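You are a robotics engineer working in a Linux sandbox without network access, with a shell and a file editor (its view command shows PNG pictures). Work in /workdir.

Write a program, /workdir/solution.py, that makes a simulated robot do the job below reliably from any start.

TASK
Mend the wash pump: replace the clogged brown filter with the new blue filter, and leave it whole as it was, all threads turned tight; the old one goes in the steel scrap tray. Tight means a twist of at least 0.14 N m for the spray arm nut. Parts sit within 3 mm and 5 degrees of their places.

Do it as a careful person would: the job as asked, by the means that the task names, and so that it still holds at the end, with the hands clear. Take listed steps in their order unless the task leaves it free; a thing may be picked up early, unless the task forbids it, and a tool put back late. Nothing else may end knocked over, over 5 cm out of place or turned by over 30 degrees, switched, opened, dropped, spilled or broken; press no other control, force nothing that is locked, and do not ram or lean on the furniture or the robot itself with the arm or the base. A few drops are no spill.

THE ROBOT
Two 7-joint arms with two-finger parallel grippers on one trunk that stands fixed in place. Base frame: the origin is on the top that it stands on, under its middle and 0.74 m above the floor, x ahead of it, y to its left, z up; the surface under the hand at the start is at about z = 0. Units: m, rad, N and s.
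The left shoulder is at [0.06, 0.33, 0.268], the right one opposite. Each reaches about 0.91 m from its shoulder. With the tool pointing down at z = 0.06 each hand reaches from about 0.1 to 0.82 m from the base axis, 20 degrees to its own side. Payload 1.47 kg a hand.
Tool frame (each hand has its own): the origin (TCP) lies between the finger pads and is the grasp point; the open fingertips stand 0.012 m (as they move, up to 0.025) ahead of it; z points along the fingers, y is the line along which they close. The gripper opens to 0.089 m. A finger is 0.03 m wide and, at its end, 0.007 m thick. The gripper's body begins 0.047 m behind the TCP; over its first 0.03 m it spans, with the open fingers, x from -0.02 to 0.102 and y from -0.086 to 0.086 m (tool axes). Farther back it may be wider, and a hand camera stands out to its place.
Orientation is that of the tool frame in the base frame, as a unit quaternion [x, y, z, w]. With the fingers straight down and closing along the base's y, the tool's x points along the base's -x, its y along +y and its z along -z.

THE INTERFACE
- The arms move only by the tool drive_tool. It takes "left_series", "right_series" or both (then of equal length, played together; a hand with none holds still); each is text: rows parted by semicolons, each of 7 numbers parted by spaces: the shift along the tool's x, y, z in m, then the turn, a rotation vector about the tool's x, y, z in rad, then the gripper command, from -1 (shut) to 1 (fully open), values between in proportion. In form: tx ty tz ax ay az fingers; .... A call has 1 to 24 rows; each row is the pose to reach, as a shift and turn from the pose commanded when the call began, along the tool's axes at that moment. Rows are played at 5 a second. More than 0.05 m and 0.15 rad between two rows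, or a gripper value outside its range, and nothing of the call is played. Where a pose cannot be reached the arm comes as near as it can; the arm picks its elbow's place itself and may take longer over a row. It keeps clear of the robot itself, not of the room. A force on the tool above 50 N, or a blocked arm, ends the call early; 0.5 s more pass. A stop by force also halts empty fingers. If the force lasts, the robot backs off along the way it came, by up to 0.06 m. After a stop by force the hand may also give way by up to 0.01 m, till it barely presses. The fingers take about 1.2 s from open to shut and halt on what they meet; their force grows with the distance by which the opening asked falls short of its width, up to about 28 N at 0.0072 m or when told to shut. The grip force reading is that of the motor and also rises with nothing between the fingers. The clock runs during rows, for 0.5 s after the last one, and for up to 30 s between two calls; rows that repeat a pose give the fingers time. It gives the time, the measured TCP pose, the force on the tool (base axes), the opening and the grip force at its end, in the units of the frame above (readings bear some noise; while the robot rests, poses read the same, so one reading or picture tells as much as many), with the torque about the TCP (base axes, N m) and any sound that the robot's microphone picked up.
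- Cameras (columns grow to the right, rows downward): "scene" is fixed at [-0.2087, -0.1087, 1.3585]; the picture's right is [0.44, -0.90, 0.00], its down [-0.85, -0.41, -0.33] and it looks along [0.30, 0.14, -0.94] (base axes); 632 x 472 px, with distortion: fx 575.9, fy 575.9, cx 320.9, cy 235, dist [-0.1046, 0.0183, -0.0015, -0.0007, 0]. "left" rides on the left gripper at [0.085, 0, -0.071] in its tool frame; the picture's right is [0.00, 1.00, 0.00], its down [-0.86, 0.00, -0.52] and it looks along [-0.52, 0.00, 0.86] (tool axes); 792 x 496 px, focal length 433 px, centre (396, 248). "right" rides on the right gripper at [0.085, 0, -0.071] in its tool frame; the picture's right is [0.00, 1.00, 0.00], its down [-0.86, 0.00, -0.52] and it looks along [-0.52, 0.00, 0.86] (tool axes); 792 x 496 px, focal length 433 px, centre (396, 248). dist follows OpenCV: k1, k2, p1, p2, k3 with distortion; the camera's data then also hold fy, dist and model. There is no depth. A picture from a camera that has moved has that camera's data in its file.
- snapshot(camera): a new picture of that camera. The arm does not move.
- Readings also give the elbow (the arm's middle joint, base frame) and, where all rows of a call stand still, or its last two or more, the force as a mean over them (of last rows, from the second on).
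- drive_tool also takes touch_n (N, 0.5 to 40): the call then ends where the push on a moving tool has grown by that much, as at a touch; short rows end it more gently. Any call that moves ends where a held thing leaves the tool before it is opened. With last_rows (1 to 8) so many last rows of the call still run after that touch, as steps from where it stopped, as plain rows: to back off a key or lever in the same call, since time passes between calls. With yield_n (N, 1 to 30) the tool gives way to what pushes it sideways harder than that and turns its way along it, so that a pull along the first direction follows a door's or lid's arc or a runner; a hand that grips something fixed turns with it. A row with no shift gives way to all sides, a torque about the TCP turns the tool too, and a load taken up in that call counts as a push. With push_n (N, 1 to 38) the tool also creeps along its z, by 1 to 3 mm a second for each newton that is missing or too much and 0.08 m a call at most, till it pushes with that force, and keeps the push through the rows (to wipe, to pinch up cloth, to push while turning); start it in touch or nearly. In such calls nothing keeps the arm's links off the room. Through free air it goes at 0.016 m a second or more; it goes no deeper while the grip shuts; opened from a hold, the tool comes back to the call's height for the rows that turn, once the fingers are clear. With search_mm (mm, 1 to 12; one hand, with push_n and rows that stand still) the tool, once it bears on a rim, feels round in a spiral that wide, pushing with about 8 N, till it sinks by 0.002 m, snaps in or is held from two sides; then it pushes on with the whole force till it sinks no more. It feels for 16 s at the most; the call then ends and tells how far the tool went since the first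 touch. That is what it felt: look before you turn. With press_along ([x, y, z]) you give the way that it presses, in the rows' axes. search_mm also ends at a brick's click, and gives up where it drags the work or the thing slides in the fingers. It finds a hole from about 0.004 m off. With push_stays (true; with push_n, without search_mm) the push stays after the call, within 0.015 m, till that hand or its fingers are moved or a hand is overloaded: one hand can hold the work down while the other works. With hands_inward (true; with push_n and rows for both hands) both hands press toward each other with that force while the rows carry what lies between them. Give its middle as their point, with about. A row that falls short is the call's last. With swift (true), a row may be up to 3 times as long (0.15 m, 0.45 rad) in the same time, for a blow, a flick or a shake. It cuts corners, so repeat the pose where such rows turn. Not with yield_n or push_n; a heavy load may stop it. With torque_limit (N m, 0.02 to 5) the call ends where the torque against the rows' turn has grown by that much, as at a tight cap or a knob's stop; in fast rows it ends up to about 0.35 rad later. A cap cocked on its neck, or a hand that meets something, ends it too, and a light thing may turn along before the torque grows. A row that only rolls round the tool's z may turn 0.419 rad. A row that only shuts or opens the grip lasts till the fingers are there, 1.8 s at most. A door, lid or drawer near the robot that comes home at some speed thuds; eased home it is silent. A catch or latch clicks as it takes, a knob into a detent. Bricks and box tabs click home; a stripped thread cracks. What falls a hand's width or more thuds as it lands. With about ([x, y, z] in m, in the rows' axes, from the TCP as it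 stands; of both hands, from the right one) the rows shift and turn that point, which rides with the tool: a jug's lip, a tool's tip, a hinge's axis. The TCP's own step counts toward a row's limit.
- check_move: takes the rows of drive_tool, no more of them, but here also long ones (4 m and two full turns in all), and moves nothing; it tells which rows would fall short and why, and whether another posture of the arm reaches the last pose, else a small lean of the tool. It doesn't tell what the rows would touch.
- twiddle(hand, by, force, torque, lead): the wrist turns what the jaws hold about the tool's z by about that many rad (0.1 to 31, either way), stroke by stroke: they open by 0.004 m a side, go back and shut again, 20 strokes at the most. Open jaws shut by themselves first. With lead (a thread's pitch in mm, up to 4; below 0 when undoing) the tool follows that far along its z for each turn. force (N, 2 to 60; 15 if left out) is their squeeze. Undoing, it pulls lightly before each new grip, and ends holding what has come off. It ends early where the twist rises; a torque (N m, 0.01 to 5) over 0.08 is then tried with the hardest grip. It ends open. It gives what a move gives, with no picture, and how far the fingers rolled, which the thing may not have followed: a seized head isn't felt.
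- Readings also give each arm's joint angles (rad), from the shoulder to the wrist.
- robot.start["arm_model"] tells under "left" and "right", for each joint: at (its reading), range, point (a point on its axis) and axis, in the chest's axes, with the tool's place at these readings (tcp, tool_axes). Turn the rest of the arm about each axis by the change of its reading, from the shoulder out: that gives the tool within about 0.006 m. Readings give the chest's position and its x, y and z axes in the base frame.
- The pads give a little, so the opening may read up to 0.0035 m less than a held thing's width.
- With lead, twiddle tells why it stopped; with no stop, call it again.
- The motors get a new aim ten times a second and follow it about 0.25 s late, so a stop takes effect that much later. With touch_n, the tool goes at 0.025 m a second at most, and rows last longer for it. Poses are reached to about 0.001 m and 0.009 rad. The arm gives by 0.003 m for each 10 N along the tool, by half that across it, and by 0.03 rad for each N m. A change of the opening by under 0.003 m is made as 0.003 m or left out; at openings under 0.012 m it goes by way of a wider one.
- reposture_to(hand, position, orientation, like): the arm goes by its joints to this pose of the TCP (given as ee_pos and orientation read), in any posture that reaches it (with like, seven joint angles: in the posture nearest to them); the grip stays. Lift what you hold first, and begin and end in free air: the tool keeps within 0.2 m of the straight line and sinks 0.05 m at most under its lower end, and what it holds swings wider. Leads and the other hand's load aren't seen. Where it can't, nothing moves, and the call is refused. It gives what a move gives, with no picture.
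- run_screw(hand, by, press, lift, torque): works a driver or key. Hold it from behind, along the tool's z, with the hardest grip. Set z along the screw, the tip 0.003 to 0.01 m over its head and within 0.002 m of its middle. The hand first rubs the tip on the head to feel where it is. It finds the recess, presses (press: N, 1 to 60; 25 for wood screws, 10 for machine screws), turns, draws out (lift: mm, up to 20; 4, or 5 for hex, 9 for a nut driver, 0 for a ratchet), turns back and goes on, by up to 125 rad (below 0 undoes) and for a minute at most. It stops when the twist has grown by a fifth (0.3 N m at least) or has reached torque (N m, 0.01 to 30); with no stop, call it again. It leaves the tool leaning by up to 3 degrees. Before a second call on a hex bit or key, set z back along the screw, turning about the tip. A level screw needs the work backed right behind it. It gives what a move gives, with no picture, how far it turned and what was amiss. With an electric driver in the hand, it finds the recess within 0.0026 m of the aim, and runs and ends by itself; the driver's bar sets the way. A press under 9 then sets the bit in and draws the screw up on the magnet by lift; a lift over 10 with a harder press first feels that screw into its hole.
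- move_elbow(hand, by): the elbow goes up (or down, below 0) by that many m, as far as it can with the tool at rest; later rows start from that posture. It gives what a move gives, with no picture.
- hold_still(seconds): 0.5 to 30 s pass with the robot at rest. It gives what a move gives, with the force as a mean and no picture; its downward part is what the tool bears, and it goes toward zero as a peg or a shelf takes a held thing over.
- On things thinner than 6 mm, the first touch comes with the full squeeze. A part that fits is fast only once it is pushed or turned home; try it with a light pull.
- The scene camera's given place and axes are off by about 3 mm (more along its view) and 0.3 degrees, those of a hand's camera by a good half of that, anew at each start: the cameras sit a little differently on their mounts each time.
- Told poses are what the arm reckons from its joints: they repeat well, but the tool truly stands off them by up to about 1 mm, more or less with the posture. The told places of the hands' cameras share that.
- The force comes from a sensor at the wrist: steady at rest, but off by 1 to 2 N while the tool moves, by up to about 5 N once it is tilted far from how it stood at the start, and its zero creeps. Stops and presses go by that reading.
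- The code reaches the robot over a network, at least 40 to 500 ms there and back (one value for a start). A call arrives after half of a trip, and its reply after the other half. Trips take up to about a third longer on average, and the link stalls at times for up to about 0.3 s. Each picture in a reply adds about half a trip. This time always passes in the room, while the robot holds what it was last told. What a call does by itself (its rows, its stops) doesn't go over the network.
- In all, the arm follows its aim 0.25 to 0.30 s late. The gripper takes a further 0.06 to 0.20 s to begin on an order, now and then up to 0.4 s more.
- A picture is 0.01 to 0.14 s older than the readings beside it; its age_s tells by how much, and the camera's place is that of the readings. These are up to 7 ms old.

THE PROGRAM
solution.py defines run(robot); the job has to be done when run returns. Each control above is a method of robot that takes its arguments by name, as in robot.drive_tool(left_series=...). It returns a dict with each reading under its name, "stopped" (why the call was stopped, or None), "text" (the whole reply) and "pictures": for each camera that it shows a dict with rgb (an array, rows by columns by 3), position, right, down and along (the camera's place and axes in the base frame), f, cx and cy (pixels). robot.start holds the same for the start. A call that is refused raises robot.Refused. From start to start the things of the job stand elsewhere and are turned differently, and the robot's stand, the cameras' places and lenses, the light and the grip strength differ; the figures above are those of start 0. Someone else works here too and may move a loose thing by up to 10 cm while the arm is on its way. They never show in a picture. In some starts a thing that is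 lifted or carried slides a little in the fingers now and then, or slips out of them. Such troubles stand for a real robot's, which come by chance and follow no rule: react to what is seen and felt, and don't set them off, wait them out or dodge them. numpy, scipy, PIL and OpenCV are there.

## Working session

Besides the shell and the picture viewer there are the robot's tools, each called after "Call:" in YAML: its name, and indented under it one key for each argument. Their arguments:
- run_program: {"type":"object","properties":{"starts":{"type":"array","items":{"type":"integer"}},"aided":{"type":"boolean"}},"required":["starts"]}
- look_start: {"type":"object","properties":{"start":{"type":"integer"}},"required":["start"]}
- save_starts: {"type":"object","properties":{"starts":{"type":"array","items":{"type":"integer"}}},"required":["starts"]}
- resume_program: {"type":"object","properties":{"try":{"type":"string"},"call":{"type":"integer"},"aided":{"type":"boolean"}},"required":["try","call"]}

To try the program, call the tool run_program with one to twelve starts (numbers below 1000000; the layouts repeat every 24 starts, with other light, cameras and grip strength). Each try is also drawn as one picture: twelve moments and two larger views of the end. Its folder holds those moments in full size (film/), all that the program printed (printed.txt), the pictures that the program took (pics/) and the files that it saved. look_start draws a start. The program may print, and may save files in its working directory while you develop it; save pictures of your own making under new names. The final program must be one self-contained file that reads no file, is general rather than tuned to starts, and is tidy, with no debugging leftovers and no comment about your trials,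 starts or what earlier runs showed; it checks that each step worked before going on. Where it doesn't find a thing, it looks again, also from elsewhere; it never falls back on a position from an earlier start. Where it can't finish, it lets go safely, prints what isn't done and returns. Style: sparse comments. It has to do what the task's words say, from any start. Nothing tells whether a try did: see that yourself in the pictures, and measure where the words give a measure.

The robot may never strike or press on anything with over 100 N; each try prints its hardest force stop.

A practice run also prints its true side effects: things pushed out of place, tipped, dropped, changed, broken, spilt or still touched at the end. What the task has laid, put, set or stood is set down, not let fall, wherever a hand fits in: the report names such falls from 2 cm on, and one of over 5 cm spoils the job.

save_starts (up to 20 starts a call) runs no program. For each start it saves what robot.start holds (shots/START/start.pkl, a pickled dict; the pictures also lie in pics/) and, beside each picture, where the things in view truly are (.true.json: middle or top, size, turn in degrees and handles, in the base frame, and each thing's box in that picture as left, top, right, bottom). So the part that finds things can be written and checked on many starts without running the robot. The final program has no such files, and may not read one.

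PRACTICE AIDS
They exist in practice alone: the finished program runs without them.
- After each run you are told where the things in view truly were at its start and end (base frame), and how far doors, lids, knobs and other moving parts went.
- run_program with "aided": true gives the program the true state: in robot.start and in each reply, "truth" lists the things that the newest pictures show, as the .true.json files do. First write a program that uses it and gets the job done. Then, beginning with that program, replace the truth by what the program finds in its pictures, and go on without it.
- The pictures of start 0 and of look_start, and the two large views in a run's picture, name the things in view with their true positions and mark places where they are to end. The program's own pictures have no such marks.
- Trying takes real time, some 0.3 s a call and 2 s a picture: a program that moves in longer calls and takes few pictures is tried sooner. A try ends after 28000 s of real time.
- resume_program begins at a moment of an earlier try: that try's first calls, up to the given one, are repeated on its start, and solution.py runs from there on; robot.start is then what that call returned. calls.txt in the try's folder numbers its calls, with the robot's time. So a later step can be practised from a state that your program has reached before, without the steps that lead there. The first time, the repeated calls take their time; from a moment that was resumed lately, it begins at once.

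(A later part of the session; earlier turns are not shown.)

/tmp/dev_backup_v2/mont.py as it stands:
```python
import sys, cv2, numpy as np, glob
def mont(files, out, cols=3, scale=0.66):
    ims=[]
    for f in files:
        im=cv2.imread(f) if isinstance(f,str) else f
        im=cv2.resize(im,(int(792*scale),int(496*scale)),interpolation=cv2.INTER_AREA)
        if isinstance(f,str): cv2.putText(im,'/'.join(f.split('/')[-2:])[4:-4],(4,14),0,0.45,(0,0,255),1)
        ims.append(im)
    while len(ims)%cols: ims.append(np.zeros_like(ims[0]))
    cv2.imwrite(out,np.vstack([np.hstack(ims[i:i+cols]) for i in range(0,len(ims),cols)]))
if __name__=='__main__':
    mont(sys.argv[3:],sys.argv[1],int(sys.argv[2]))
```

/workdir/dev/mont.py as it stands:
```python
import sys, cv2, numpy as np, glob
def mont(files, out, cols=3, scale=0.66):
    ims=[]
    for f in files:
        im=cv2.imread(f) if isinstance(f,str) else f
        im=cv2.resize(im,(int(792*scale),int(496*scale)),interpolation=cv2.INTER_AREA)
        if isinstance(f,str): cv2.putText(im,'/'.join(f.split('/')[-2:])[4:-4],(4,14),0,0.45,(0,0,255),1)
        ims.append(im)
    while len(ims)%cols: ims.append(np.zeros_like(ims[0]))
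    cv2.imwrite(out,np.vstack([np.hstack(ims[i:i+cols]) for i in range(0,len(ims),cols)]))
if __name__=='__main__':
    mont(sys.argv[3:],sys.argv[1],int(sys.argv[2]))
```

Call:
run_program:
  starts: [20182,31183,42184,53185,64186,75187,86188,97189,108190,219191,330192,441193]

```text
start 20182: the program ran to its end; ended at 576 s after 358 calls; force stops 0; side effects: none; picture: runs/040_start20182/film.png
truly, at the start (base frame, m): blue filter middle [0.181, 0.473, 0.015], turned -147.0 degrees; white spray arm middle [0.17, 0.15, 0.087], turned -90.0 degrees; spray arm nut middle [0.17, 0.15, 0.11], turned -90.0 degrees; clogged brown filter middle [0.17, 0.15, 0.061], turned -90.0 degrees; pump scrap top [0.2, -0.16, 0.004], turned -90.0 degrees; leaflet middle [0.436, 0.254, 0.133], turned -77.0 degrees
truly, at the end (base frame, m): blue filter middle [0.17, 0.15, 0.061], turned 106.0 degrees; white spray arm middle [0.17, 0.149, 0.087], turned -90.0 degrees; spray arm nut middle [0.17, 0.15, 0.11], turned -93.0 degrees; clogged brown filter middle [0.201, -0.161, 0.019], turned -105.0 degrees; pump scrap top [0.2, -0.16, 0.004], turned -90.0 degrees; wash pump middle [0.17, 0.142, 0.057], turned -90.0 degrees; leaflet middle [0.436, 0.254, 0.133], turned -77.0 degrees; steel scrap tray middle [0.2, -0.16, 0.011], turned -90.0 degrees
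The pump has its new filter, the nut is tight and the old filter is in the tray.

start 31183: the program ran to its end; ended at 541 s after 345 calls; force stops 0; side effects: none; picture: runs/040_start31183/film.png
truly, at the start (base frame, m): blue filter middle [0.279, 0.452, 0.015], turned 147.0 degrees; white spray arm middle [0.17, 0.15, 0.087], turned -90.0 degrees; spray arm nut middle [0.17, 0.15, 0.11], turned -90.0 degrees; clogged brown filter middle [0.17, 0.15, 0.061], turned -90.0 degrees; pump scrap top [0.2, -0.16, 0.004], turned -90.0 degrees; leaflet middle [0.512, 0.044, 0.133], turned -101.0 degrees; wash pump middle [0.17, 0.141, 0.057], turned -90.0 degrees; steel scrap tray middle [0.2, -0.16, 0.011], turned -90.0 degrees
truly, at the end (base frame, m): blue filter middle [0.171, 0.15, 0.061], turned 57.0 degrees; white spray arm middle [0.17, 0.149, 0.087], turned -90.0 degrees; spray arm nut middle [0.17, 0.15, 0.11], turned -46.0 degrees; clogged brown filter middle [0.2, -0.161, 0.019], turned -106.0 degrees; pump scrap top [0.2, -0.16, 0.004], turned -90.0 degrees; wash pump middle [0.17, 0.142, 0.057], turned -90.0 degrees; leaflet middle [0.512, 0.044, 0.133], turned -101.0 degrees; steel scrap tray middle [0.2, -0.16, 0.011], turned -90.0 degrees
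Trying again: the spray arm slipped out of the fingers.
The pump has its new filter, the nut is tight and the old filter is in the tray.

start 42184: the program ran to its end; ended at 480 s after 322 calls; force stops 0; side effects: none; picture: runs/040_start42184/film.png
truly, at the start (base frame, m): blue filter middle [0.223, 0.521, 0.015], turned -130.0 degrees; white spray arm middle [0.17, 0.15, 0.087], turned -90.0 degrees; spray arm nut middle [0.17, 0.15, 0.11], turned -90.0 degrees; clogged brown filter middle [0.17, 0.15, 0.061], turned -90.0 degrees; pump scrap top [0.2, -0.16, 0.004], turned -90.0 degrees; leaflet middle [0.424, 0.029, 0.133], turned -93.0 degrees
truly, at the end (base frame, m): blue filter middle [0.17, 0.15, 0.061], turned 122.0 degrees; white spray arm middle [0.17, 0.149, 0.087], turned -90.0 degrees; spray arm nut middle [0.17, 0.15, 0.11], turned -71.0 degrees; clogged brown filter middle [0.199, -0.161, 0.019], turned -106.0 degrees; pump scrap top [0.2, -0.16, 0.004], turned -90.0 degrees; wash pump middle [0.17, 0.141, 0.057], turned -90.0 degrees; leaflet middle [0.424, 0.029, 0.133], turned -93.0 degrees; steel scrap tray middle [0.2, -0.16, 0.011], turned -90.0 degrees
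The pump has its new filter, the nut is tight and the old filter is in the tray.

start 53185: the program ran to its end; ended at 539 s after 357 calls; force stops 0; side effects: none; picture: runs/040_start53185/film.png
truly, at the start (base frame, m): blue filter middle [0.143, 0.475, 0.015], turned 95.0 degrees; white spray arm middle [0.17, 0.15, 0.087], turned -90.0 degrees; spray arm nut middle [0.17, 0.15, 0.11], turned -90.0 degrees; clogged brown filter middle [0.17, 0.15, 0.061], turned -90.0 degrees; pump scrap top [0.2, -0.16, 0.004], turned -90.0 degrees; leaflet middle [0.475, 0.137, 0.133], turned -90.0 degrees; wash pump middle [0.17, 0.141, 0.057], turned -90.0 degrees
truly, at the end (base frame, m): blue filter middle [0.169, 0.151, 0.061], turned -23.0 degrees; white spray arm middle [0.17, 0.15, 0.087], turned -90.0 degrees; spray arm nut middle [0.17, 0.15, 0.11], turned 27.0 degrees; clogged brown filter middle [0.2, -0.161, 0.019], turned -106.0 degrees; pump scrap top [0.2, -0.16, 0.004], turned -90.0 degrees; wash pump middle [0.17, 0.142, 0.057], turned -90.0 degrees; leaflet middle [0.475, 0.137, 0.133], turned -90.0 degrees; steel scrap tray middle [0.2, -0.16, 0.011], turned -90.0 degrees
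The pump has its new filter, the nut is tight and the old filter is in the tray.

start 64186: the program ran to its end; ended at 493 s after 324 calls; force stops 0; side effects: none; picture: runs/040_start64186/film.png
truly, at the start (base frame, m): blue filter middle [0.072, 0.5, 0.015], turned 124.0 degrees; white spray arm middle [0.17, 0.15, 0.087], turned -90.0 degrees; spray arm nut middle [0.17, 0.15, 0.11], turned -90.0 degrees; clogged brown filter middle [0.17, 0.15, 0.061], turned -90.0 degrees; pump scrap top [0.2, -0.16, 0.004], turned -90.0 degrees; leaflet middle [0.49, 0.133, 0.133], turned -94.0 degrees; wash pump middle [0.17, 0.141, 0.057], turned -90.0 degrees; steel scrap tray middle [0.2, -0.16, 0.011], turned -90.0 degrees
truly, at the end (base frame, m): blue filter middle [0.171, 0.15, 0.061], turned -19.0 degrees; white spray arm middle [0.171, 0.15, 0.087], turned -90.0 degrees; spray arm nut middle [0.171, 0.151, 0.11], turned -171.0 degrees; clogged brown filter middle [0.201, -0.161, 0.019], turned -106.0 degrees; pump scrap top [0.2, -0.16, 0.004], turned -90.0 degrees; wash pump middle [0.171, 0.142, 0.057], turned -90.0 degrees; leaflet middle [0.49, 0.133, 0.133], turned -94.0 degrees; steel scrap tray middle [0.2, -0.16, 0.011], turned -90.0 degrees
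The pump has its new filter, the nut is tight and the old filter is in the tray.

start 75187: the program ran to its end; ended at 648 s after 388 calls; force stops 0; side effects: none; picture: runs/040_start75187/film.png
truly, at the start (base frame, m): blue filter middle [0.205, 0.473, 0.015], turned -125.0 degrees; white spray arm middle [0.17, 0.15, 0.087], turned -90.0 degrees; spray arm nut middle [0.17, 0.15, 0.11], turned -90.0 degrees; clogged brown filter middle [0.17, 0.15, 0.061], turned -90.0 degrees; pump scrap top [0.2, -0.16, 0.004], turned -90.0 degrees; leaflet middle [0.534, 0.093, 0.133], turned -87.0 degrees; wash pump middle [0.17, 0.141, 0.057], turned -90.0 degrees; steel scrap tray middle [0.2, -0.16, 0.011], turned -90.0 degrees
truly, at the end (base frame, m): blue filter middle [0.17, 0.15, 0.061], turned 131.0 degrees; white spray arm middle [0.17, 0.15, 0.087], turned -90.0 degrees; spray arm nut middle [0.17, 0.15, 0.11], turned -61.0 degrees; clogged brown filter middle [0.2, -0.162, 0.019], turned -106.0 degrees; pump scrap top [0.2, -0.16, 0.004], turned -90.0 degrees; wash pump middle [0.17, 0.142, 0.057], turned -90.0 degrees; leaflet middle [0.534, 0.093, 0.133], turned -87.0 degrees; steel scrap tray middle [0.2, -0.16, 0.011], turned -90.0 degrees
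Trying again: the spray arm slipped out of the fingers.
The pump has its new filter, the nut is tight and the old filter is in the tray.

start 86188: the program ran to its end; ended at 457 s after 324 calls; force stops 0; side effects: none; picture: runs/040_start86188/film.png
truly, at the start (base frame, m): blue filter middle [0.151, 0.542, 0.015], turned 107.0 degrees; white spray arm middle [0.17, 0.15, 0.087], turned -90.0 degrees; spray arm nut middle [0.17, 0.15, 0.11], turned -90.0 degrees; clogged brown filter middle [0.17, 0.15, 0.061], turned -90.0 degrees; pump scrap top [0.2, -0.16, 0.004], turned -90.0 degrees; leaflet middle [0.475, 0.251, 0.133], turned -73.0 degrees; wash pump middle [0.17, 0.141, 0.057], turned -90.0 degrees; steel scrap tray middle [0.2, -0.16, 0.011], turned -90.0 degrees
truly, at the end (base frame, m): blue filter middle [0.17, 0.149, 0.061], turned -18.0 degrees; white spray arm middle [0.17, 0.149, 0.087], turned -90.0 degrees; spray arm nut middle [0.17, 0.15, 0.11], turned -75.0 degrees; clogged brown filter middle [0.201, -0.162, 0.019], turned -105.0 degrees; pump scrap top [0.2, -0.16, 0.004], turned -90.0 degrees; wash pump middle [0.17, 0.142, 0.057], turned -90.0 degrees; leaflet middle [0.475, 0.251, 0.133], turned -73.0 degrees; steel scrap tray middle [0.2, -0.16, 0.011], turned -90.0 degrees
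The pump has its new filter, the nut is tight and the old filter is in the tray.

start 97189: the program ran to its end; ended at 531 s after 327 calls; force stops 0; side effects: none; picture: runs/040_start97189/film.png
truly, at the start (base frame, m): blue filter middle [0.318, 0.453, 0.015], turned 163.0 degrees; white spray arm middle [0.17, 0.15, 0.087], turned -90.0 degrees; spray arm nut middle [0.17, 0.15, 0.11], turned -90.0 degrees; clogged brown filter middle [0.17, 0.15, 0.061], turned -90.0 degrees; pump scrap top [0.2, -0.16, 0.004], turned -90.0 degrees; leaflet middle [0.541, 0.148, 0.133], turned -93.0 degrees; wash pump middle [0.17, 0.141, 0.057], turned -90.0 degrees
truly, at the end (base frame, m): blue filter middle [0.17, 0.15, 0.061], turned 78.0 degrees; white spray arm middle [0.17, 0.151, 0.087], turned -90.0 degrees; spray arm nut middle [0.17, 0.15, 0.11], turned -47.0 degrees; clogged brown filter middle [0.201, -0.161, 0.019], turned -105.0 degrees; pump scrap top [0.2, -0.16, 0.004], turned -90.0 degrees; wash pump middle [0.17, 0.141, 0.057], turned -90.0 degrees; steel scrap tray middle [0.2, -0.16, 0.011], turned -90.0 degrees; leaflet middle [0.541, 0.148, 0.133], turned -93.0 degrees
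The pump has its new filter, the nut is tight and the old filter is in the tray.

start 108190: the program ran to its end; ended at 437 s after 331 calls; force stops 0; side effects: none; picture: runs/040_start108190/film.png
truly, at the start (base frame, m): white spray arm middle [0.17, 0.15, 0.087], turned -90.0 degrees; spray arm nut middle [0.17, 0.15, 0.11], turned -90.0 degrees; clogged brown filter middle [0.17, 0.15, 0.061], turned -90.0 degrees; pump scrap top [0.2, -0.16, 0.004], turned -90.0 degrees; leaflet middle [0.436, 0.254, 0.133], turned -77.0 degrees; wash pump middle [0.17, 0.141, 0.057], turned -90.0 degrees
truly, at the end (base frame, m): blue filter middle [0.172, 0.152, 0.061], turned 106.0 degrees; white spray arm middle [0.172, 0.151, 0.087], turned -91.0 degrees; spray arm nut middle [0.171, 0.151, 0.11], turned -94.0 degrees; clogged brown filter middle [0.2, -0.161, 0.019], turned -108.0 degrees; pump scrap top [0.2, -0.16, 0.004], turned -90.0 degrees; wash pump middle [0.171, 0.143, 0.057], turned -91.0 degrees; leaflet middle [0.436, 0.254, 0.133], turned -77.0 degrees; steel scrap tray middle [0.2, -0.16, 0.011], turned -90.0 degrees
The pump has its new filter, the nut is tight and the old filter is in the tray.

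start 219191: the program ran to its end; ended at 510 s after 355 calls; force stops 0; side effects: none; picture: runs/040_start219191/film.png
truly, at the start (base frame, m): blue filter middle [0.295, 0.428, 0.015], turned -53.0 degrees; white spray arm middle [0.17, 0.15, 0.087], turned -90.0 degrees; spray arm nut middle [0.17, 0.15, 0.11], turned -90.0 degrees; clogged brown filter middle [0.17, 0.15, 0.061], turned -90.0 degrees; pump scrap top [0.2, -0.16, 0.004], turned -90.0 degrees; leaflet middle [0.523, 0.196, 0.133], turned -96.0 degrees; wash pump middle [0.17, 0.141, 0.057], turned -90.0 degrees; steel scrap tray middle [0.2, -0.16, 0.011], turned -90.0 degrees
truly, at the end (base frame, m): blue filter middle [0.17, 0.15, 0.061], turned -146.0 degrees; white spray arm middle [0.17, 0.149, 0.087], turned -90.0 degrees; spray arm nut middle [0.17, 0.15, 0.11], turned -39.0 degrees; clogged brown filter middle [0.2, -0.161, 0.019], turned -105.0 degrees; pump scrap top [0.2, -0.16, 0.004], turned -90.0 degrees; wash pump middle [0.17, 0.141, 0.057], turned -90.0 degrees; leaflet middle [0.523, 0.196, 0.133], turned -96.0 degrees; steel scrap tray middle [0.2, -0.16, 0.011], turned -90.0 degrees
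The pump has its new filter, the nut is tight and the old filter is in the tray.

start 330192: the program ran to its end; ended at 582 s after 403 calls; force stops 0; side effects: none; picture: runs/040_start330192/film.png
truly, at the start (base frame, m): blue filter middle [0.314, 0.475, 0.015], turned 3.0 degrees; white spray arm middle [0.17, 0.15, 0.087], turned -90.0 degrees; spray arm nut middle [0.17, 0.15, 0.11], turned -90.0 degrees; clogged brown filter middle [0.17, 0.15, 0.061], turned -90.0 degrees; pump scrap top [0.2, -0.16, 0.004], turned -90.0 degrees; leaflet middle [0.488, 0.162, 0.133], turned -91.0 degrees; wash pump middle [0.17, 0.141, 0.057], turned -90.0 degrees; steel scrap tray middle [0.2, -0.16, 0.011], turned -90.0 degrees
truly, at the end (base frame, m): blue filter middle [0.17, 0.149, 0.061], turned -81.0 degrees; white spray arm middle [0.17, 0.149, 0.087], turned -91.0 degrees; spray arm nut middle [0.17, 0.15, 0.11], turned -90.0 degrees; clogged brown filter middle [0.201, -0.161, 0.019], turned -106.0 degrees; pump scrap top [0.2, -0.16, 0.004], turned -90.0 degrees; wash pump middle [0.17, 0.141, 0.057], turned -90.0 degrees; leaflet middle [0.488, 0.162, 0.133], turned -91.0 degrees; steel scrap tray middle [0.2, -0.16, 0.011], turned -90.0 degrees
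Trying again: the spray arm doesn't sit right.
Trying again: the spray arm slipped out of the fingers.
The pump has its new filter, the nut is tight and the old filter is in the tray.

start 441193: the program ran to its end; ended at 524 s after 357 calls; force stops 0; side effects: none; picture: runs/040_start441193/film.png
truly, at the start (base frame, m): blue filter middle [0.143, 0.475, 0.015], turned 95.0 degrees; white spray arm middle [0.17, 0.15, 0.087], turned -90.0 degrees; spray arm nut middle [0.17, 0.15, 0.11], turned -90.0 degrees; clogged brown filter middle [0.17, 0.15, 0.061], turned -90.0 degrees; pump scrap top [0.2, -0.16, 0.004], turned -90.0 degrees; leaflet middle [0.475, 0.137, 0.133], turned -90.0 degrees; wash pump middle [0.17, 0.141, 0.057], turned -90.0 degrees; steel scrap tray middle [0.2, -0.16, 0.011], turned -90.0 degrees
truly, at the end (base frame, m): blue filter middle [0.171, 0.15, 0.061], turned -25.0 degrees; white spray arm middle [0.17, 0.149, 0.087], turned -90.0 degrees; spray arm nut middle [0.17, 0.15, 0.11], turned -80.0 degrees; clogged brown filter middle [0.2, -0.162, 0.019], turned -106.0 degrees; pump scrap top [0.2, -0.16, 0.004], turned -90.0 degrees; wash pump middle [0.17, 0.142, 0.057], turned -90.0 degrees; leaflet middle [0.475, 0.137, 0.133], turned -90.0 degrees; steel scrap tray middle [0.2, -0.16, 0.011], turned -90.0 degrees
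Trying again: the spray arm slipped out of the fingers.
The pump has its new filter, the nut is tight and the old filter is in the tray.
```

```bash
cd /workdir/runs/040_start330192; ls; ls pics | grep left.png | tr '\n' ' '; echo; awk '{print substr($0,1,150)}' calls.txt | sed -n 205,300p
```

```text
calls.txt
film
film.png
pics
printed.txt
solution.py
000_left.png 007_left.png 010_left.png 014_left.png 017_left.png 021_left.png 025_left.png 028_left.png 032_left.png 036_left.png 039_left.png 041_left.png 049_left.png 059_left.png 070_left.png 079_left.png 089_left.png 097_left.png 106_left.png 117_left.png 127_left.png 137_left.png 141_left.png 146_left.png 150_left.png 153_left.png 158_left.png 162_left.png 167_left.png 172_left.png 177_left.png 179_left.png 184_left.png 188_left.png 191_left.png 200_left.png 204_left.png 209_left.png 212_left.png 215_left.png 218_left.png 227_left.png 230_left.png 232_left.png 238_left.png 241_left.png 245_left.png 250_left.png 252_left.png 257_left.png 261_left.png 265_left.png 268_left.png 271_left.png 275_left.png 278_left.png 282_left.png 288_left.png 296_left.png 300_left.png 303_left.png 306_left.png 309_left.png 313_left.png 315_left.png 317_left.png 320_left.png 323_left.png 329_left.png 334_left.png 337_left.png 339_left.png 344_left.png 347_left.png 350_left.png 360_left.png 366_left.png 375_left.png 382_left.png 391_left.png 397_left.png 402_left.png 409_left.png 416_left.png 442_left.png 445_left.png 448_left.png 
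205 293.8 s drive_tool
206 295.8 s drive_tool
207 295.9 s snapshot
208 296.3 s check_move
209 301.8 s drive_tool
210 302.8 s drive_tool
211 302.9 s snapshot
212 303.9 s drive_tool
213 304.8 s drive_tool
214 307.1 s drive_tool
215 307.2 s snapshot
216 309.1 s drive_tool
217 309.2 s snapshot
218 313.8 s drive_tool
219 314.9 s drive_tool
220 316.1 s drive_tool
221 317.4 s drive_tool
222 317.5 s snapshot
223 318.5 s drive_tool
224 318.6 s check_move
225 321.4 s drive_tool
226 321.5 s snapshot
227 321.8 s check_move
228 325.6 s drive_tool
229 325.7 s snapshot
230 332.3 s check_move
231 335.0 s drive_tool
232 335.1 s snapshot
233 335.3 s check_move
234 339.4 s drive_tool
235 339.5 s snapshot
236 339.7 s check_move
237 343.7 s drive_tool
238 343.8 s snapshot
239 354.3 s check_move
240 357.2 s drive_tool
241 357.3 s snapshot
242 358.4 s drive_tool
243 359.3 s drive_tool
244 360.2 s drive_tool
245 360.3 s snapshot
246 361.3 s drive_tool
247 362.1 s drive_tool
248 363.0 s drive_tool
249 365.4 s drive_tool
250 365.6 s snapshot
251 367.6 s drive_tool
252 369.5 s drive_tool
253 371.1 s hold_still
254 372.3 s drive_tool
255 373.6 s drive_tool
256 373.7 s check_move
257 377.4 s drive_tool
258 377.5 s snapshot
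259 377.7 s check_move
260 381.6 s drive_tool
261 381.6 s snapshot
262 388.3 s check_move
263 391.0 s drive_tool
264 391.1 s snapshot
265 391.3 s check_move
266 395.3 s drive_tool
267 395.4 s snapshot
268 395.7 s check_move
269 399.7 s drive_tool
270 399.8 s snapshot
271 410.2 s check_move
272 413.1 s drive_tool
273 413.2 s snapshot
274 414.5 s drive_tool
275 414.6 s snapshot
276 417.4 s drive_tool
277 417.5 s snapshot
278 419.6 s drive_tool
279 422.4 s drive_tool
280 422.5 s snapshot
281 422.8 s check_move
282 424.2 s drive_tool
283 424.3 s snapshot
284 425.3 s drive_tool
285 426.1 s drive_tool
286 427.0 s drive_tool
287 427.9 s drive_tool
288 430.1 s drive_tool
289 430.2 s snapshot
290 432.3 s drive_tool
291 433.6 s drive_tool
292 434.9 s drive_tool
293 435.0 s snapshot
294 435.2 s check_move
295 438.5 s drive_tool
296 438.6 s snapshot
297 439.8 s drive_tool
298 439.9 s snapshot
299 440.8 s drive_tool
300 441.7 s drive_tool
```

```bash
cd /workdir/dev; d=../runs/040_start330192/pics; python mont.py /tmp/me.png 3 $d/232_left.png $d/238_left.png $d/245_left.png $d/250_left.png $d/252_left.png $d/257_left.png $d/261_left.png $d/271_left.png $d/282_left.png $d/288_left.png $d/296_left.png $d/306_left.png $d/315_left.png $d/320_left.png $d/323_left.png
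```

```text
(no output)
```

View /tmp/me.png

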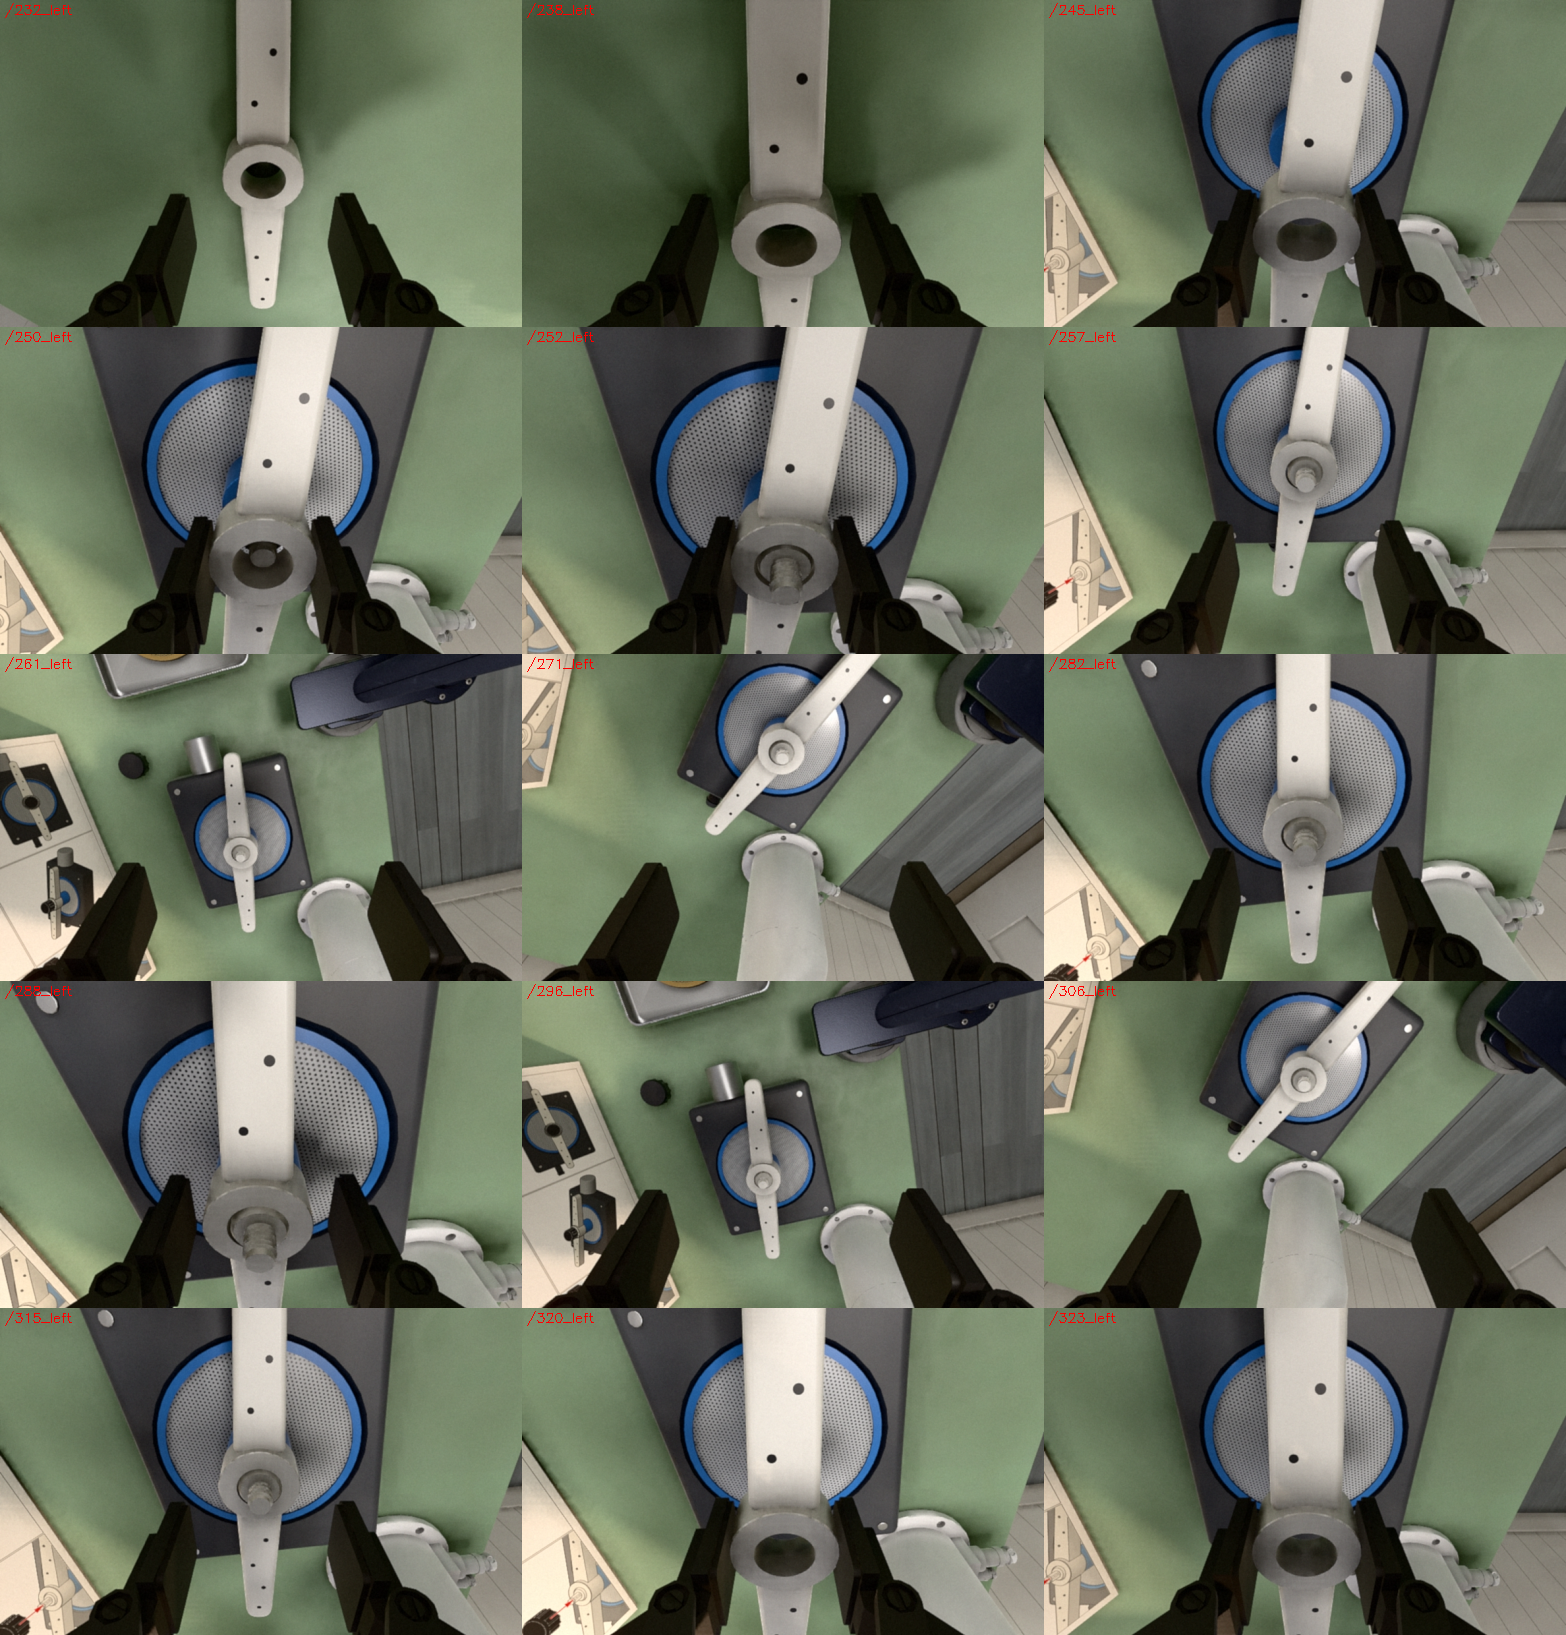

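Call:
run_program:
  starts: [5002,5003,5004,5005,5006,5007,5008,5009,5010,5011,5012,5013]

```text
start 5002: the program ran to its end; ended at 514 s after 325 calls; force stops 0; side effects: none; picture: runs/041_start5002/film.png
truly, at the start (base frame, m): blue filter middle [0.072, 0.5, 0.015], turned 124.0 degrees; white spray arm middle [0.17, 0.15, 0.087], turned -90.0 degrees; spray arm nut middle [0.17, 0.15, 0.11], turned -90.0 degrees; clogged brown filter middle [0.17, 0.15, 0.061], turned -90.0 degrees; leaflet middle [0.49, 0.133, 0.133], turned -94.0 degrees; wash pump middle [0.17, 0.141, 0.057], turned -90.0 degrees; steel scrap tray middle [0.2, -0.16, 0.011], turned -90.0 degrees
truly, at the end (base frame, m): blue filter middle [0.169, 0.15, 0.061], turned -21.0 degrees; white spray arm middle [0.17, 0.15, 0.087], turned -90.0 degrees; spray arm nut middle [0.17, 0.15, 0.11], turned -83.0 degrees; clogged brown filter middle [0.201, -0.161, 0.019], turned -105.0 degrees; wash pump middle [0.17, 0.142, 0.057], turned -90.0 degrees; leaflet middle [0.49, 0.133, 0.133], turned -94.0 degrees; steel scrap tray middle [0.2, -0.16, 0.011], turned -90.0 degrees
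The pump has its new filter, the nut is tight and the old filter is in the tray.

start 5003: the program ran to its end; ended at 453 s after 334 calls; force stops 0; side effects: none; picture: runs/041_start5003/film.png
truly, at the start (base frame, m): blue filter middle [0.271, 0.491, 0.015], turned 14.0 degrees; white spray arm middle [0.17, 0.15, 0.087], turned -90.0 degrees; spray arm nut middle [0.17, 0.15, 0.11], turned -90.0 degrees; clogged brown filter middle [0.17, 0.15, 0.061], turned -90.0 degrees; pump scrap top [0.2, -0.16, 0.004], turned -90.0 degrees; leaflet middle [0.492, 0.066, 0.133], turned -80.0 degrees; wash pump middle [0.17, 0.141, 0.057], turned -90.0 degrees
truly, at the end (base frame, m): blue filter middle [0.17, 0.15, 0.061], turned -81.0 degrees; white spray arm middle [0.17, 0.149, 0.087], turned -90.0 degrees; spray arm nut middle [0.17, 0.15, 0.11], turned -84.0 degrees; clogged brown filter middle [0.201, -0.161, 0.019], turned -106.0 degrees; pump scrap top [0.2, -0.16, 0.004], turned -90.0 degrees; wash pump middle [0.17, 0.142, 0.057], turned -90.0 degrees; leaflet middle [0.492, 0.066, 0.133], turned -80.0 degrees; steel scrap tray middle [0.2, -0.16, 0.011], turned -90.0 degrees
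The pump has its new filter, the nut is tight and the old filter is in the tray.

start 5004: the program ran to its end; ended at 467 s after 344 calls; force stops 0; side effects: none; picture: runs/041_start5004/film.png
truly, at the start (base frame, m): blue filter middle [0.216, 0.391, 0.015], turned 18.0 degrees; white spray arm middle [0.17, 0.15, 0.087], turned -90.0 degrees; spray arm nut middle [0.17, 0.15, 0.11], turned -90.0 degrees; clogged brown filter middle [0.17, 0.15, 0.061], turned -90.0 degrees; pump scrap top [0.2, -0.16, 0.004], turned -90.0 degrees; leaflet middle [0.509, 0.074, 0.133], turned -91.0 degrees; wash pump middle [0.17, 0.141, 0.057], turned -90.0 degrees
truly, at the end (base frame, m): blue filter middle [0.17, 0.15, 0.061], turned -63.0 degrees; white spray arm middle [0.17, 0.15, 0.087], turned -90.0 degrees; spray arm nut middle [0.17, 0.15, 0.11], turned -79.0 degrees; clogged brown filter middle [0.2, -0.161, 0.019], turned -105.0 degrees; pump scrap top [0.2, -0.16, 0.004], turned -90.0 degrees; wash pump middle [0.17, 0.142, 0.057], turned -90.0 degrees; leaflet middle [0.509, 0.074, 0.133], turned -91.0 degrees; steel scrap tray middle [0.2, -0.16, 0.011], turned -90.0 degrees
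The pump has its new filter, the nut is tight and the old filter is in the tray.

start 5005: the program ran to its end; ended at 440 s after 337 calls; force stops 0; side effects: none; picture: runs/041_start5005/film.png
truly, at the start (base frame, m): blue filter middle [0.318, 0.453, 0.015], turned 163.0 degrees; white spray arm middle [0.17, 0.15, 0.087], turned -90.0 degrees; spray arm nut middle [0.17, 0.15, 0.11], turned -90.0 degrees; clogged brown filter middle [0.17, 0.15, 0.061], turned -90.0 degrees; pump scrap top [0.2, -0.16, 0.004], turned -90.0 degrees; leaflet middle [0.541, 0.148, 0.133], turned -93.0 degrees; wash pump middle [0.17, 0.141, 0.057], turned -90.0 degrees; steel scrap tray middle [0.2, -0.16, 0.011], turned -90.0 degrees
truly, at the end (base frame, m): blue filter middle [0.17, 0.151, 0.061], turned 78.0 degrees; white spray arm middle [0.17, 0.15, 0.087], turned -90.0 degrees; spray arm nut middle [0.17, 0.15, 0.11], turned -49.0 degrees; clogged brown filter middle [0.201, -0.161, 0.019], turned -105.0 degrees; pump scrap top [0.2, -0.16, 0.004], turned -90.0 degrees; wash pump middle [0.17, 0.142, 0.057], turned -90.0 degrees; leaflet middle [0.541, 0.148, 0.133], turned -93.0 degrees; steel scrap tray middle [0.2, -0.16, 0.011], turned -90.0 degrees
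The pump has its new filter, the nut is tight and the old filter is in the tray.

start 5006: the program ran to its end; ended at 595 s after 337 calls; force stops 0; side effects: none; picture: runs/041_start5006/film.png
truly, at the start (base frame, m): blue filter middle [0.247, 0.406, 0.015], turned -23.0 degrees; white spray arm middle [0.17, 0.15, 0.087], turned -90.0 degrees; spray arm nut middle [0.17, 0.15, 0.11], turned -90.0 degrees; clogged brown filter middle [0.17, 0.15, 0.061], turned -90.0 degrees; pump scrap top [0.2, -0.16, 0.004], turned -90.0 degrees; leaflet middle [0.459, 0.042, 0.133], turned -83.0 degrees; wash pump middle [0.17, 0.141, 0.057], turned -90.0 degrees; steel scrap tray middle [0.2, -0.16, 0.011], turned -90.0 degrees
truly, at the end (base frame, m): blue filter middle [0.17, 0.15, 0.061], turned -104.0 degrees; white spray arm middle [0.17, 0.149, 0.087], turned -90.0 degrees; spray arm nut middle [0.17, 0.15, 0.11], turned -79.0 degrees; clogged brown filter middle [0.201, -0.162, 0.019], turned -105.0 degrees; pump scrap top [0.2, -0.16, 0.004], turned -90.0 degrees; wash pump middle [0.17, 0.142, 0.057], turned -90.0 degrees; leaflet middle [0.459, 0.042, 0.133], turned -83.0 degrees; steel scrap tray middle [0.2, -0.16, 0.011], turned -90.0 degrees
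The pump has its new filter, the nut is tight and the old filter is in the tray.

start 5007: the program ran to its end; ended at 563 s after 314 calls; force stops 0; side effects: none; picture: runs/041_start5007/film.png
truly, at the start (base frame, m): white spray arm middle [0.17, 0.15, 0.087], turned -90.0 degrees; spray arm nut middle [0.17, 0.15, 0.11], turned -90.0 degrees; clogged brown filter middle [0.17, 0.15, 0.061], turned -90.0 degrees; pump scrap top [0.2, -0.16, 0.004], turned -90.0 degrees; leaflet middle [0.478, 0.136, 0.133], turned -80.0 degrees; wash pump middle [0.17, 0.141, 0.057], turned -90.0 degrees
truly, at the end (base frame, m): blue filter middle [0.17, 0.15, 0.061], turned -25.0 degrees; white spray arm middle [0.17, 0.149, 0.087], turned -90.0 degrees; spray arm nut middle [0.17, 0.15, 0.11], turned -84.0 degrees; clogged brown filter middle [0.2, -0.161, 0.019], turned -105.0 degrees; pump scrap top [0.2, -0.16, 0.004], turned -90.0 degrees; wash pump middle [0.17, 0.142, 0.057], turned -90.0 degrees; leaflet middle [0.478, 0.136, 0.133], turned -80.0 degrees; steel scrap tray middle [0.2, -0.16, 0.011], turned -90.0 degrees
The pump has its new filter, the nut is tight and the old filter is in the tray.

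start 5008: the program ran to its end; ended at 512 s after 321 calls; force stops 0; side effects: none; picture: runs/041_start5008/film.png
truly, at the start (base frame, m): blue filter middle [0.223, 0.521, 0.015], turned -130.0 degrees; white spray arm middle [0.17, 0.15, 0.087], turned -90.0 degrees; spray arm nut middle [0.17, 0.15, 0.11], turned -90.0 degrees; clogged brown filter middle [0.17, 0.15, 0.061], turned -90.0 degrees; leaflet middle [0.424, 0.029, 0.133], turned -93.0 degrees; wash pump middle [0.17, 0.141, 0.057], turned -90.0 degrees; steel scrap tray middle [0.2, -0.16, 0.011], turned -90.0 degrees
truly, at the end (base frame, m): blue filter middle [0.17, 0.149, 0.061], turned 124.0 degrees; white spray arm middle [0.169, 0.149, 0.087], turned -90.0 degrees; spray arm nut middle [0.17, 0.15, 0.11], turned -67.0 degrees; clogged brown filter middle [0.201, -0.161, 0.019], turned -106.0 degrees; wash pump middle [0.17, 0.141, 0.057], turned -90.0 degrees; leaflet middle [0.424, 0.029, 0.133], turned -93.0 degrees; steel scrap tray middle [0.2, -0.16, 0.011], turned -90.0 degrees
The pump has its new filter, the nut is tight and the old filter is in the tray.

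start 5009: the program ran to its end; ended at 508 s after 330 calls; force stops 0; side effects: none; picture: runs/041_start5009/film.png
truly, at the start (base frame, m): blue filter middle [0.279, 0.425, 0.015], turned -139.0 degrees; white spray arm middle [0.17, 0.15, 0.087], turned -90.0 degrees; spray arm nut middle [0.17, 0.15, 0.11], turned -90.0 degrees; clogged brown filter middle [0.17, 0.15, 0.061], turned -90.0 degrees; pump scrap top [0.2, -0.16, 0.004], turned -90.0 degrees; leaflet middle [0.525, 0.273, 0.133], turned -83.0 degrees; wash pump middle [0.17, 0.141, 0.057], turned -90.0 degrees
truly, at the end (base frame, m): blue filter middle [0.17, 0.15, 0.061], turned 138.0 degrees; white spray arm middle [0.171, 0.15, 0.087], turned -90.0 degrees; spray arm nut middle [0.17, 0.151, 0.11], turned -95.0 degrees; clogged brown filter middle [0.2, -0.161, 0.019], turned -106.0 degrees; pump scrap top [0.2, -0.16, 0.004], turned -90.0 degrees; wash pump middle [0.17, 0.142, 0.057], turned -90.0 degrees; steel scrap tray middle [0.2, -0.16, 0.011], turned -90.0 degrees; leaflet middle [0.525, 0.273, 0.133], turned -83.0 degrees
The pump has its new filter, the nut is tight and the old filter is in the tray.

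start 5010: the program ran to its end; ended at 633 s after 369 calls; force stops 0; side effects: none; picture: runs/041_start5010/film.png
truly, at the start (base frame, m): blue filter middle [0.301, 0.419, 0.015], turned 8.0 degrees; white spray arm middle [0.17, 0.15, 0.087], turned -90.0 degrees; spray arm nut middle [0.17, 0.15, 0.11], turned -90.0 degrees; clogged brown filter middle [0.17, 0.15, 0.061], turned -90.0 degrees; pump scrap top [0.2, -0.16, 0.004], turned -90.0 degrees; leaflet middle [0.45, 0.06, 0.133], turned -96.0 degrees; wash pump middle [0.17, 0.141, 0.057], turned -90.0 degrees; steel scrap tray middle [0.2, -0.16, 0.011], turned -90.0 degrees
truly, at the end (base frame, m): blue filter middle [0.17, 0.149, 0.061], turned -74.0 degrees; white spray arm middle [0.17, 0.149, 0.087], turned -90.0 degrees; spray arm nut middle [0.17, 0.15, 0.11], turned -80.0 degrees; clogged brown filter middle [0.2, -0.16, 0.019], turned -106.0 degrees; pump scrap top [0.2, -0.16, 0.004], turned -90.0 degrees; wash pump middle [0.17, 0.141, 0.057], turned -90.0 degrees; leaflet middle [0.45, 0.06, 0.133], turned -96.0 degrees; steel scrap tray middle [0.2, -0.16, 0.011], turned -90.0 degrees
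Trying again: the blue filter slipped out of the fingers.
The pump has its new filter, the nut is tight and the old filter is in the tray.

start 5011: the program ran to its end; ended at 548 s after 376 calls; force stops 0; side effects: none; picture: runs/041_start5011/film.png
truly, at the start (base frame, m): blue filter middle [0.205, 0.473, 0.015], turned -125.0 degrees; white spray arm middle [0.17, 0.15, 0.087], turned -90.0 degrees; spray arm nut middle [0.17, 0.15, 0.11], turned -90.0 degrees; clogged brown filter middle [0.17, 0.15, 0.061], turned -90.0 degrees; pump scrap top [0.2, -0.16, 0.004], turned -90.0 degrees; leaflet middle [0.534, 0.094, 0.133], turned -87.0 degrees; wash pump middle [0.17, 0.141, 0.057], turned -90.0 degrees
truly, at the end (base frame, m): blue filter middle [0.171, 0.15, 0.061], turned 111.0 degrees; white spray arm middle [0.17, 0.149, 0.087], turned -90.0 degrees; spray arm nut middle [0.17, 0.15, 0.11], turned -71.0 degrees; clogged brown filter middle [0.202, -0.161, 0.019], turned -108.0 degrees; pump scrap top [0.2, -0.16, 0.004], turned -90.0 degrees; wash pump middle [0.17, 0.142, 0.057], turned -90.0 degrees; leaflet middle [0.534, 0.094, 0.133], turned -87.0 degrees; steel scrap tray middle [0.2, -0.16, 0.011], turned -90.0 degrees
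Trying again: the brown filter slipped out of the fingers.
The pump has its new filter, the nut is tight and the old filter is in the tray.

start 5012: the program ran to its end; ended at 435 s after 324 calls; force stops 0; side effects: none; picture: runs/041_start5012/film.png
truly, at the start (base frame, m): blue filter middle [0.163, 0.484, 0.015], turned 123.0 degrees; white spray arm middle [0.17, 0.15, 0.087], turned -90.0 degrees; spray arm nut middle [0.17, 0.15, 0.11], turned -90.0 degrees; clogged brown filter middle [0.17, 0.15, 0.061], turned -90.0 degrees; pump scrap top [0.2, -0.16, 0.004], turned -90.0 degrees; leaflet middle [0.447, 0.041, 0.133], turned -93.0 degrees; wash pump middle [0.17, 0.141, 0.057], turned -90.0 degrees; steel scrap tray middle [0.2, -0.16, 0.011], turned -90.0 degrees
truly, at the end (base frame, m): blue filter middle [0.171, 0.152, 0.061], turned 12.0 degrees; white spray arm middle [0.171, 0.151, 0.087], turned -90.0 degrees; spray arm nut middle [0.171, 0.152, 0.11], turned -81.0 degrees; clogged brown filter middle [0.201, -0.16, 0.019], turned -106.0 degrees; pump scrap top [0.2, -0.16, 0.004], turned -90.0 degrees; wash pump middle [0.171, 0.143, 0.057], turned -91.0 degrees; leaflet middle [0.447, 0.041, 0.133], turned -93.0 degrees; steel scrap tray middle [0.2, -0.16, 0.011], turned -90.0 degrees
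The pump has its new filter, the nut is tight and the old filter is in the tray.

start 5013: the program ran to its end; ended at 442 s after 322 calls; force stops 0; side effects: none; picture: runs/041_start5013/film.png
truly, at the start (base frame, m): blue filter middle [0.294, 0.394, 0.015], turned 69.0 degrees; white spray arm middle [0.17, 0.15, 0.087], turned -90.0 degrees; spray arm nut middle [0.17, 0.15, 0.11], turned -90.0 degrees; clogged brown filter middle [0.17, 0.15, 0.061], turned -90.0 degrees; pump scrap top [0.2, -0.16, 0.004], turned -90.0 degrees; leaflet middle [0.52, 0.093, 0.133], turned -86.0 degrees; wash pump middle [0.17, 0.141, 0.057], turned -90.0 degrees; steel scrap tray middle [0.2, -0.16, 0.011], turned -90.0 degrees
truly, at the end (base frame, m): blue filter middle [0.171, 0.149, 0.061], turned -5.0 degrees; white spray arm middle [0.17, 0.149, 0.087], turned -90.0 degrees; spray arm nut middle [0.17, 0.15, 0.11], turned -77.0 degrees; clogged brown filter middle [0.201, -0.161, 0.019], turned -110.0 degrees; pump scrap top [0.2, -0.16, 0.004], turned -90.0 degrees; wash pump middle [0.17, 0.141, 0.057], turned -90.0 degrees; leaflet middle [0.52, 0.093, 0.133], turned -86.0 degrees; steel scrap tray middle [0.2, -0.16, 0.011], turned -90.0 degrees
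The pump has its new filter, the nut is tight and the old filter is in the tray.
```

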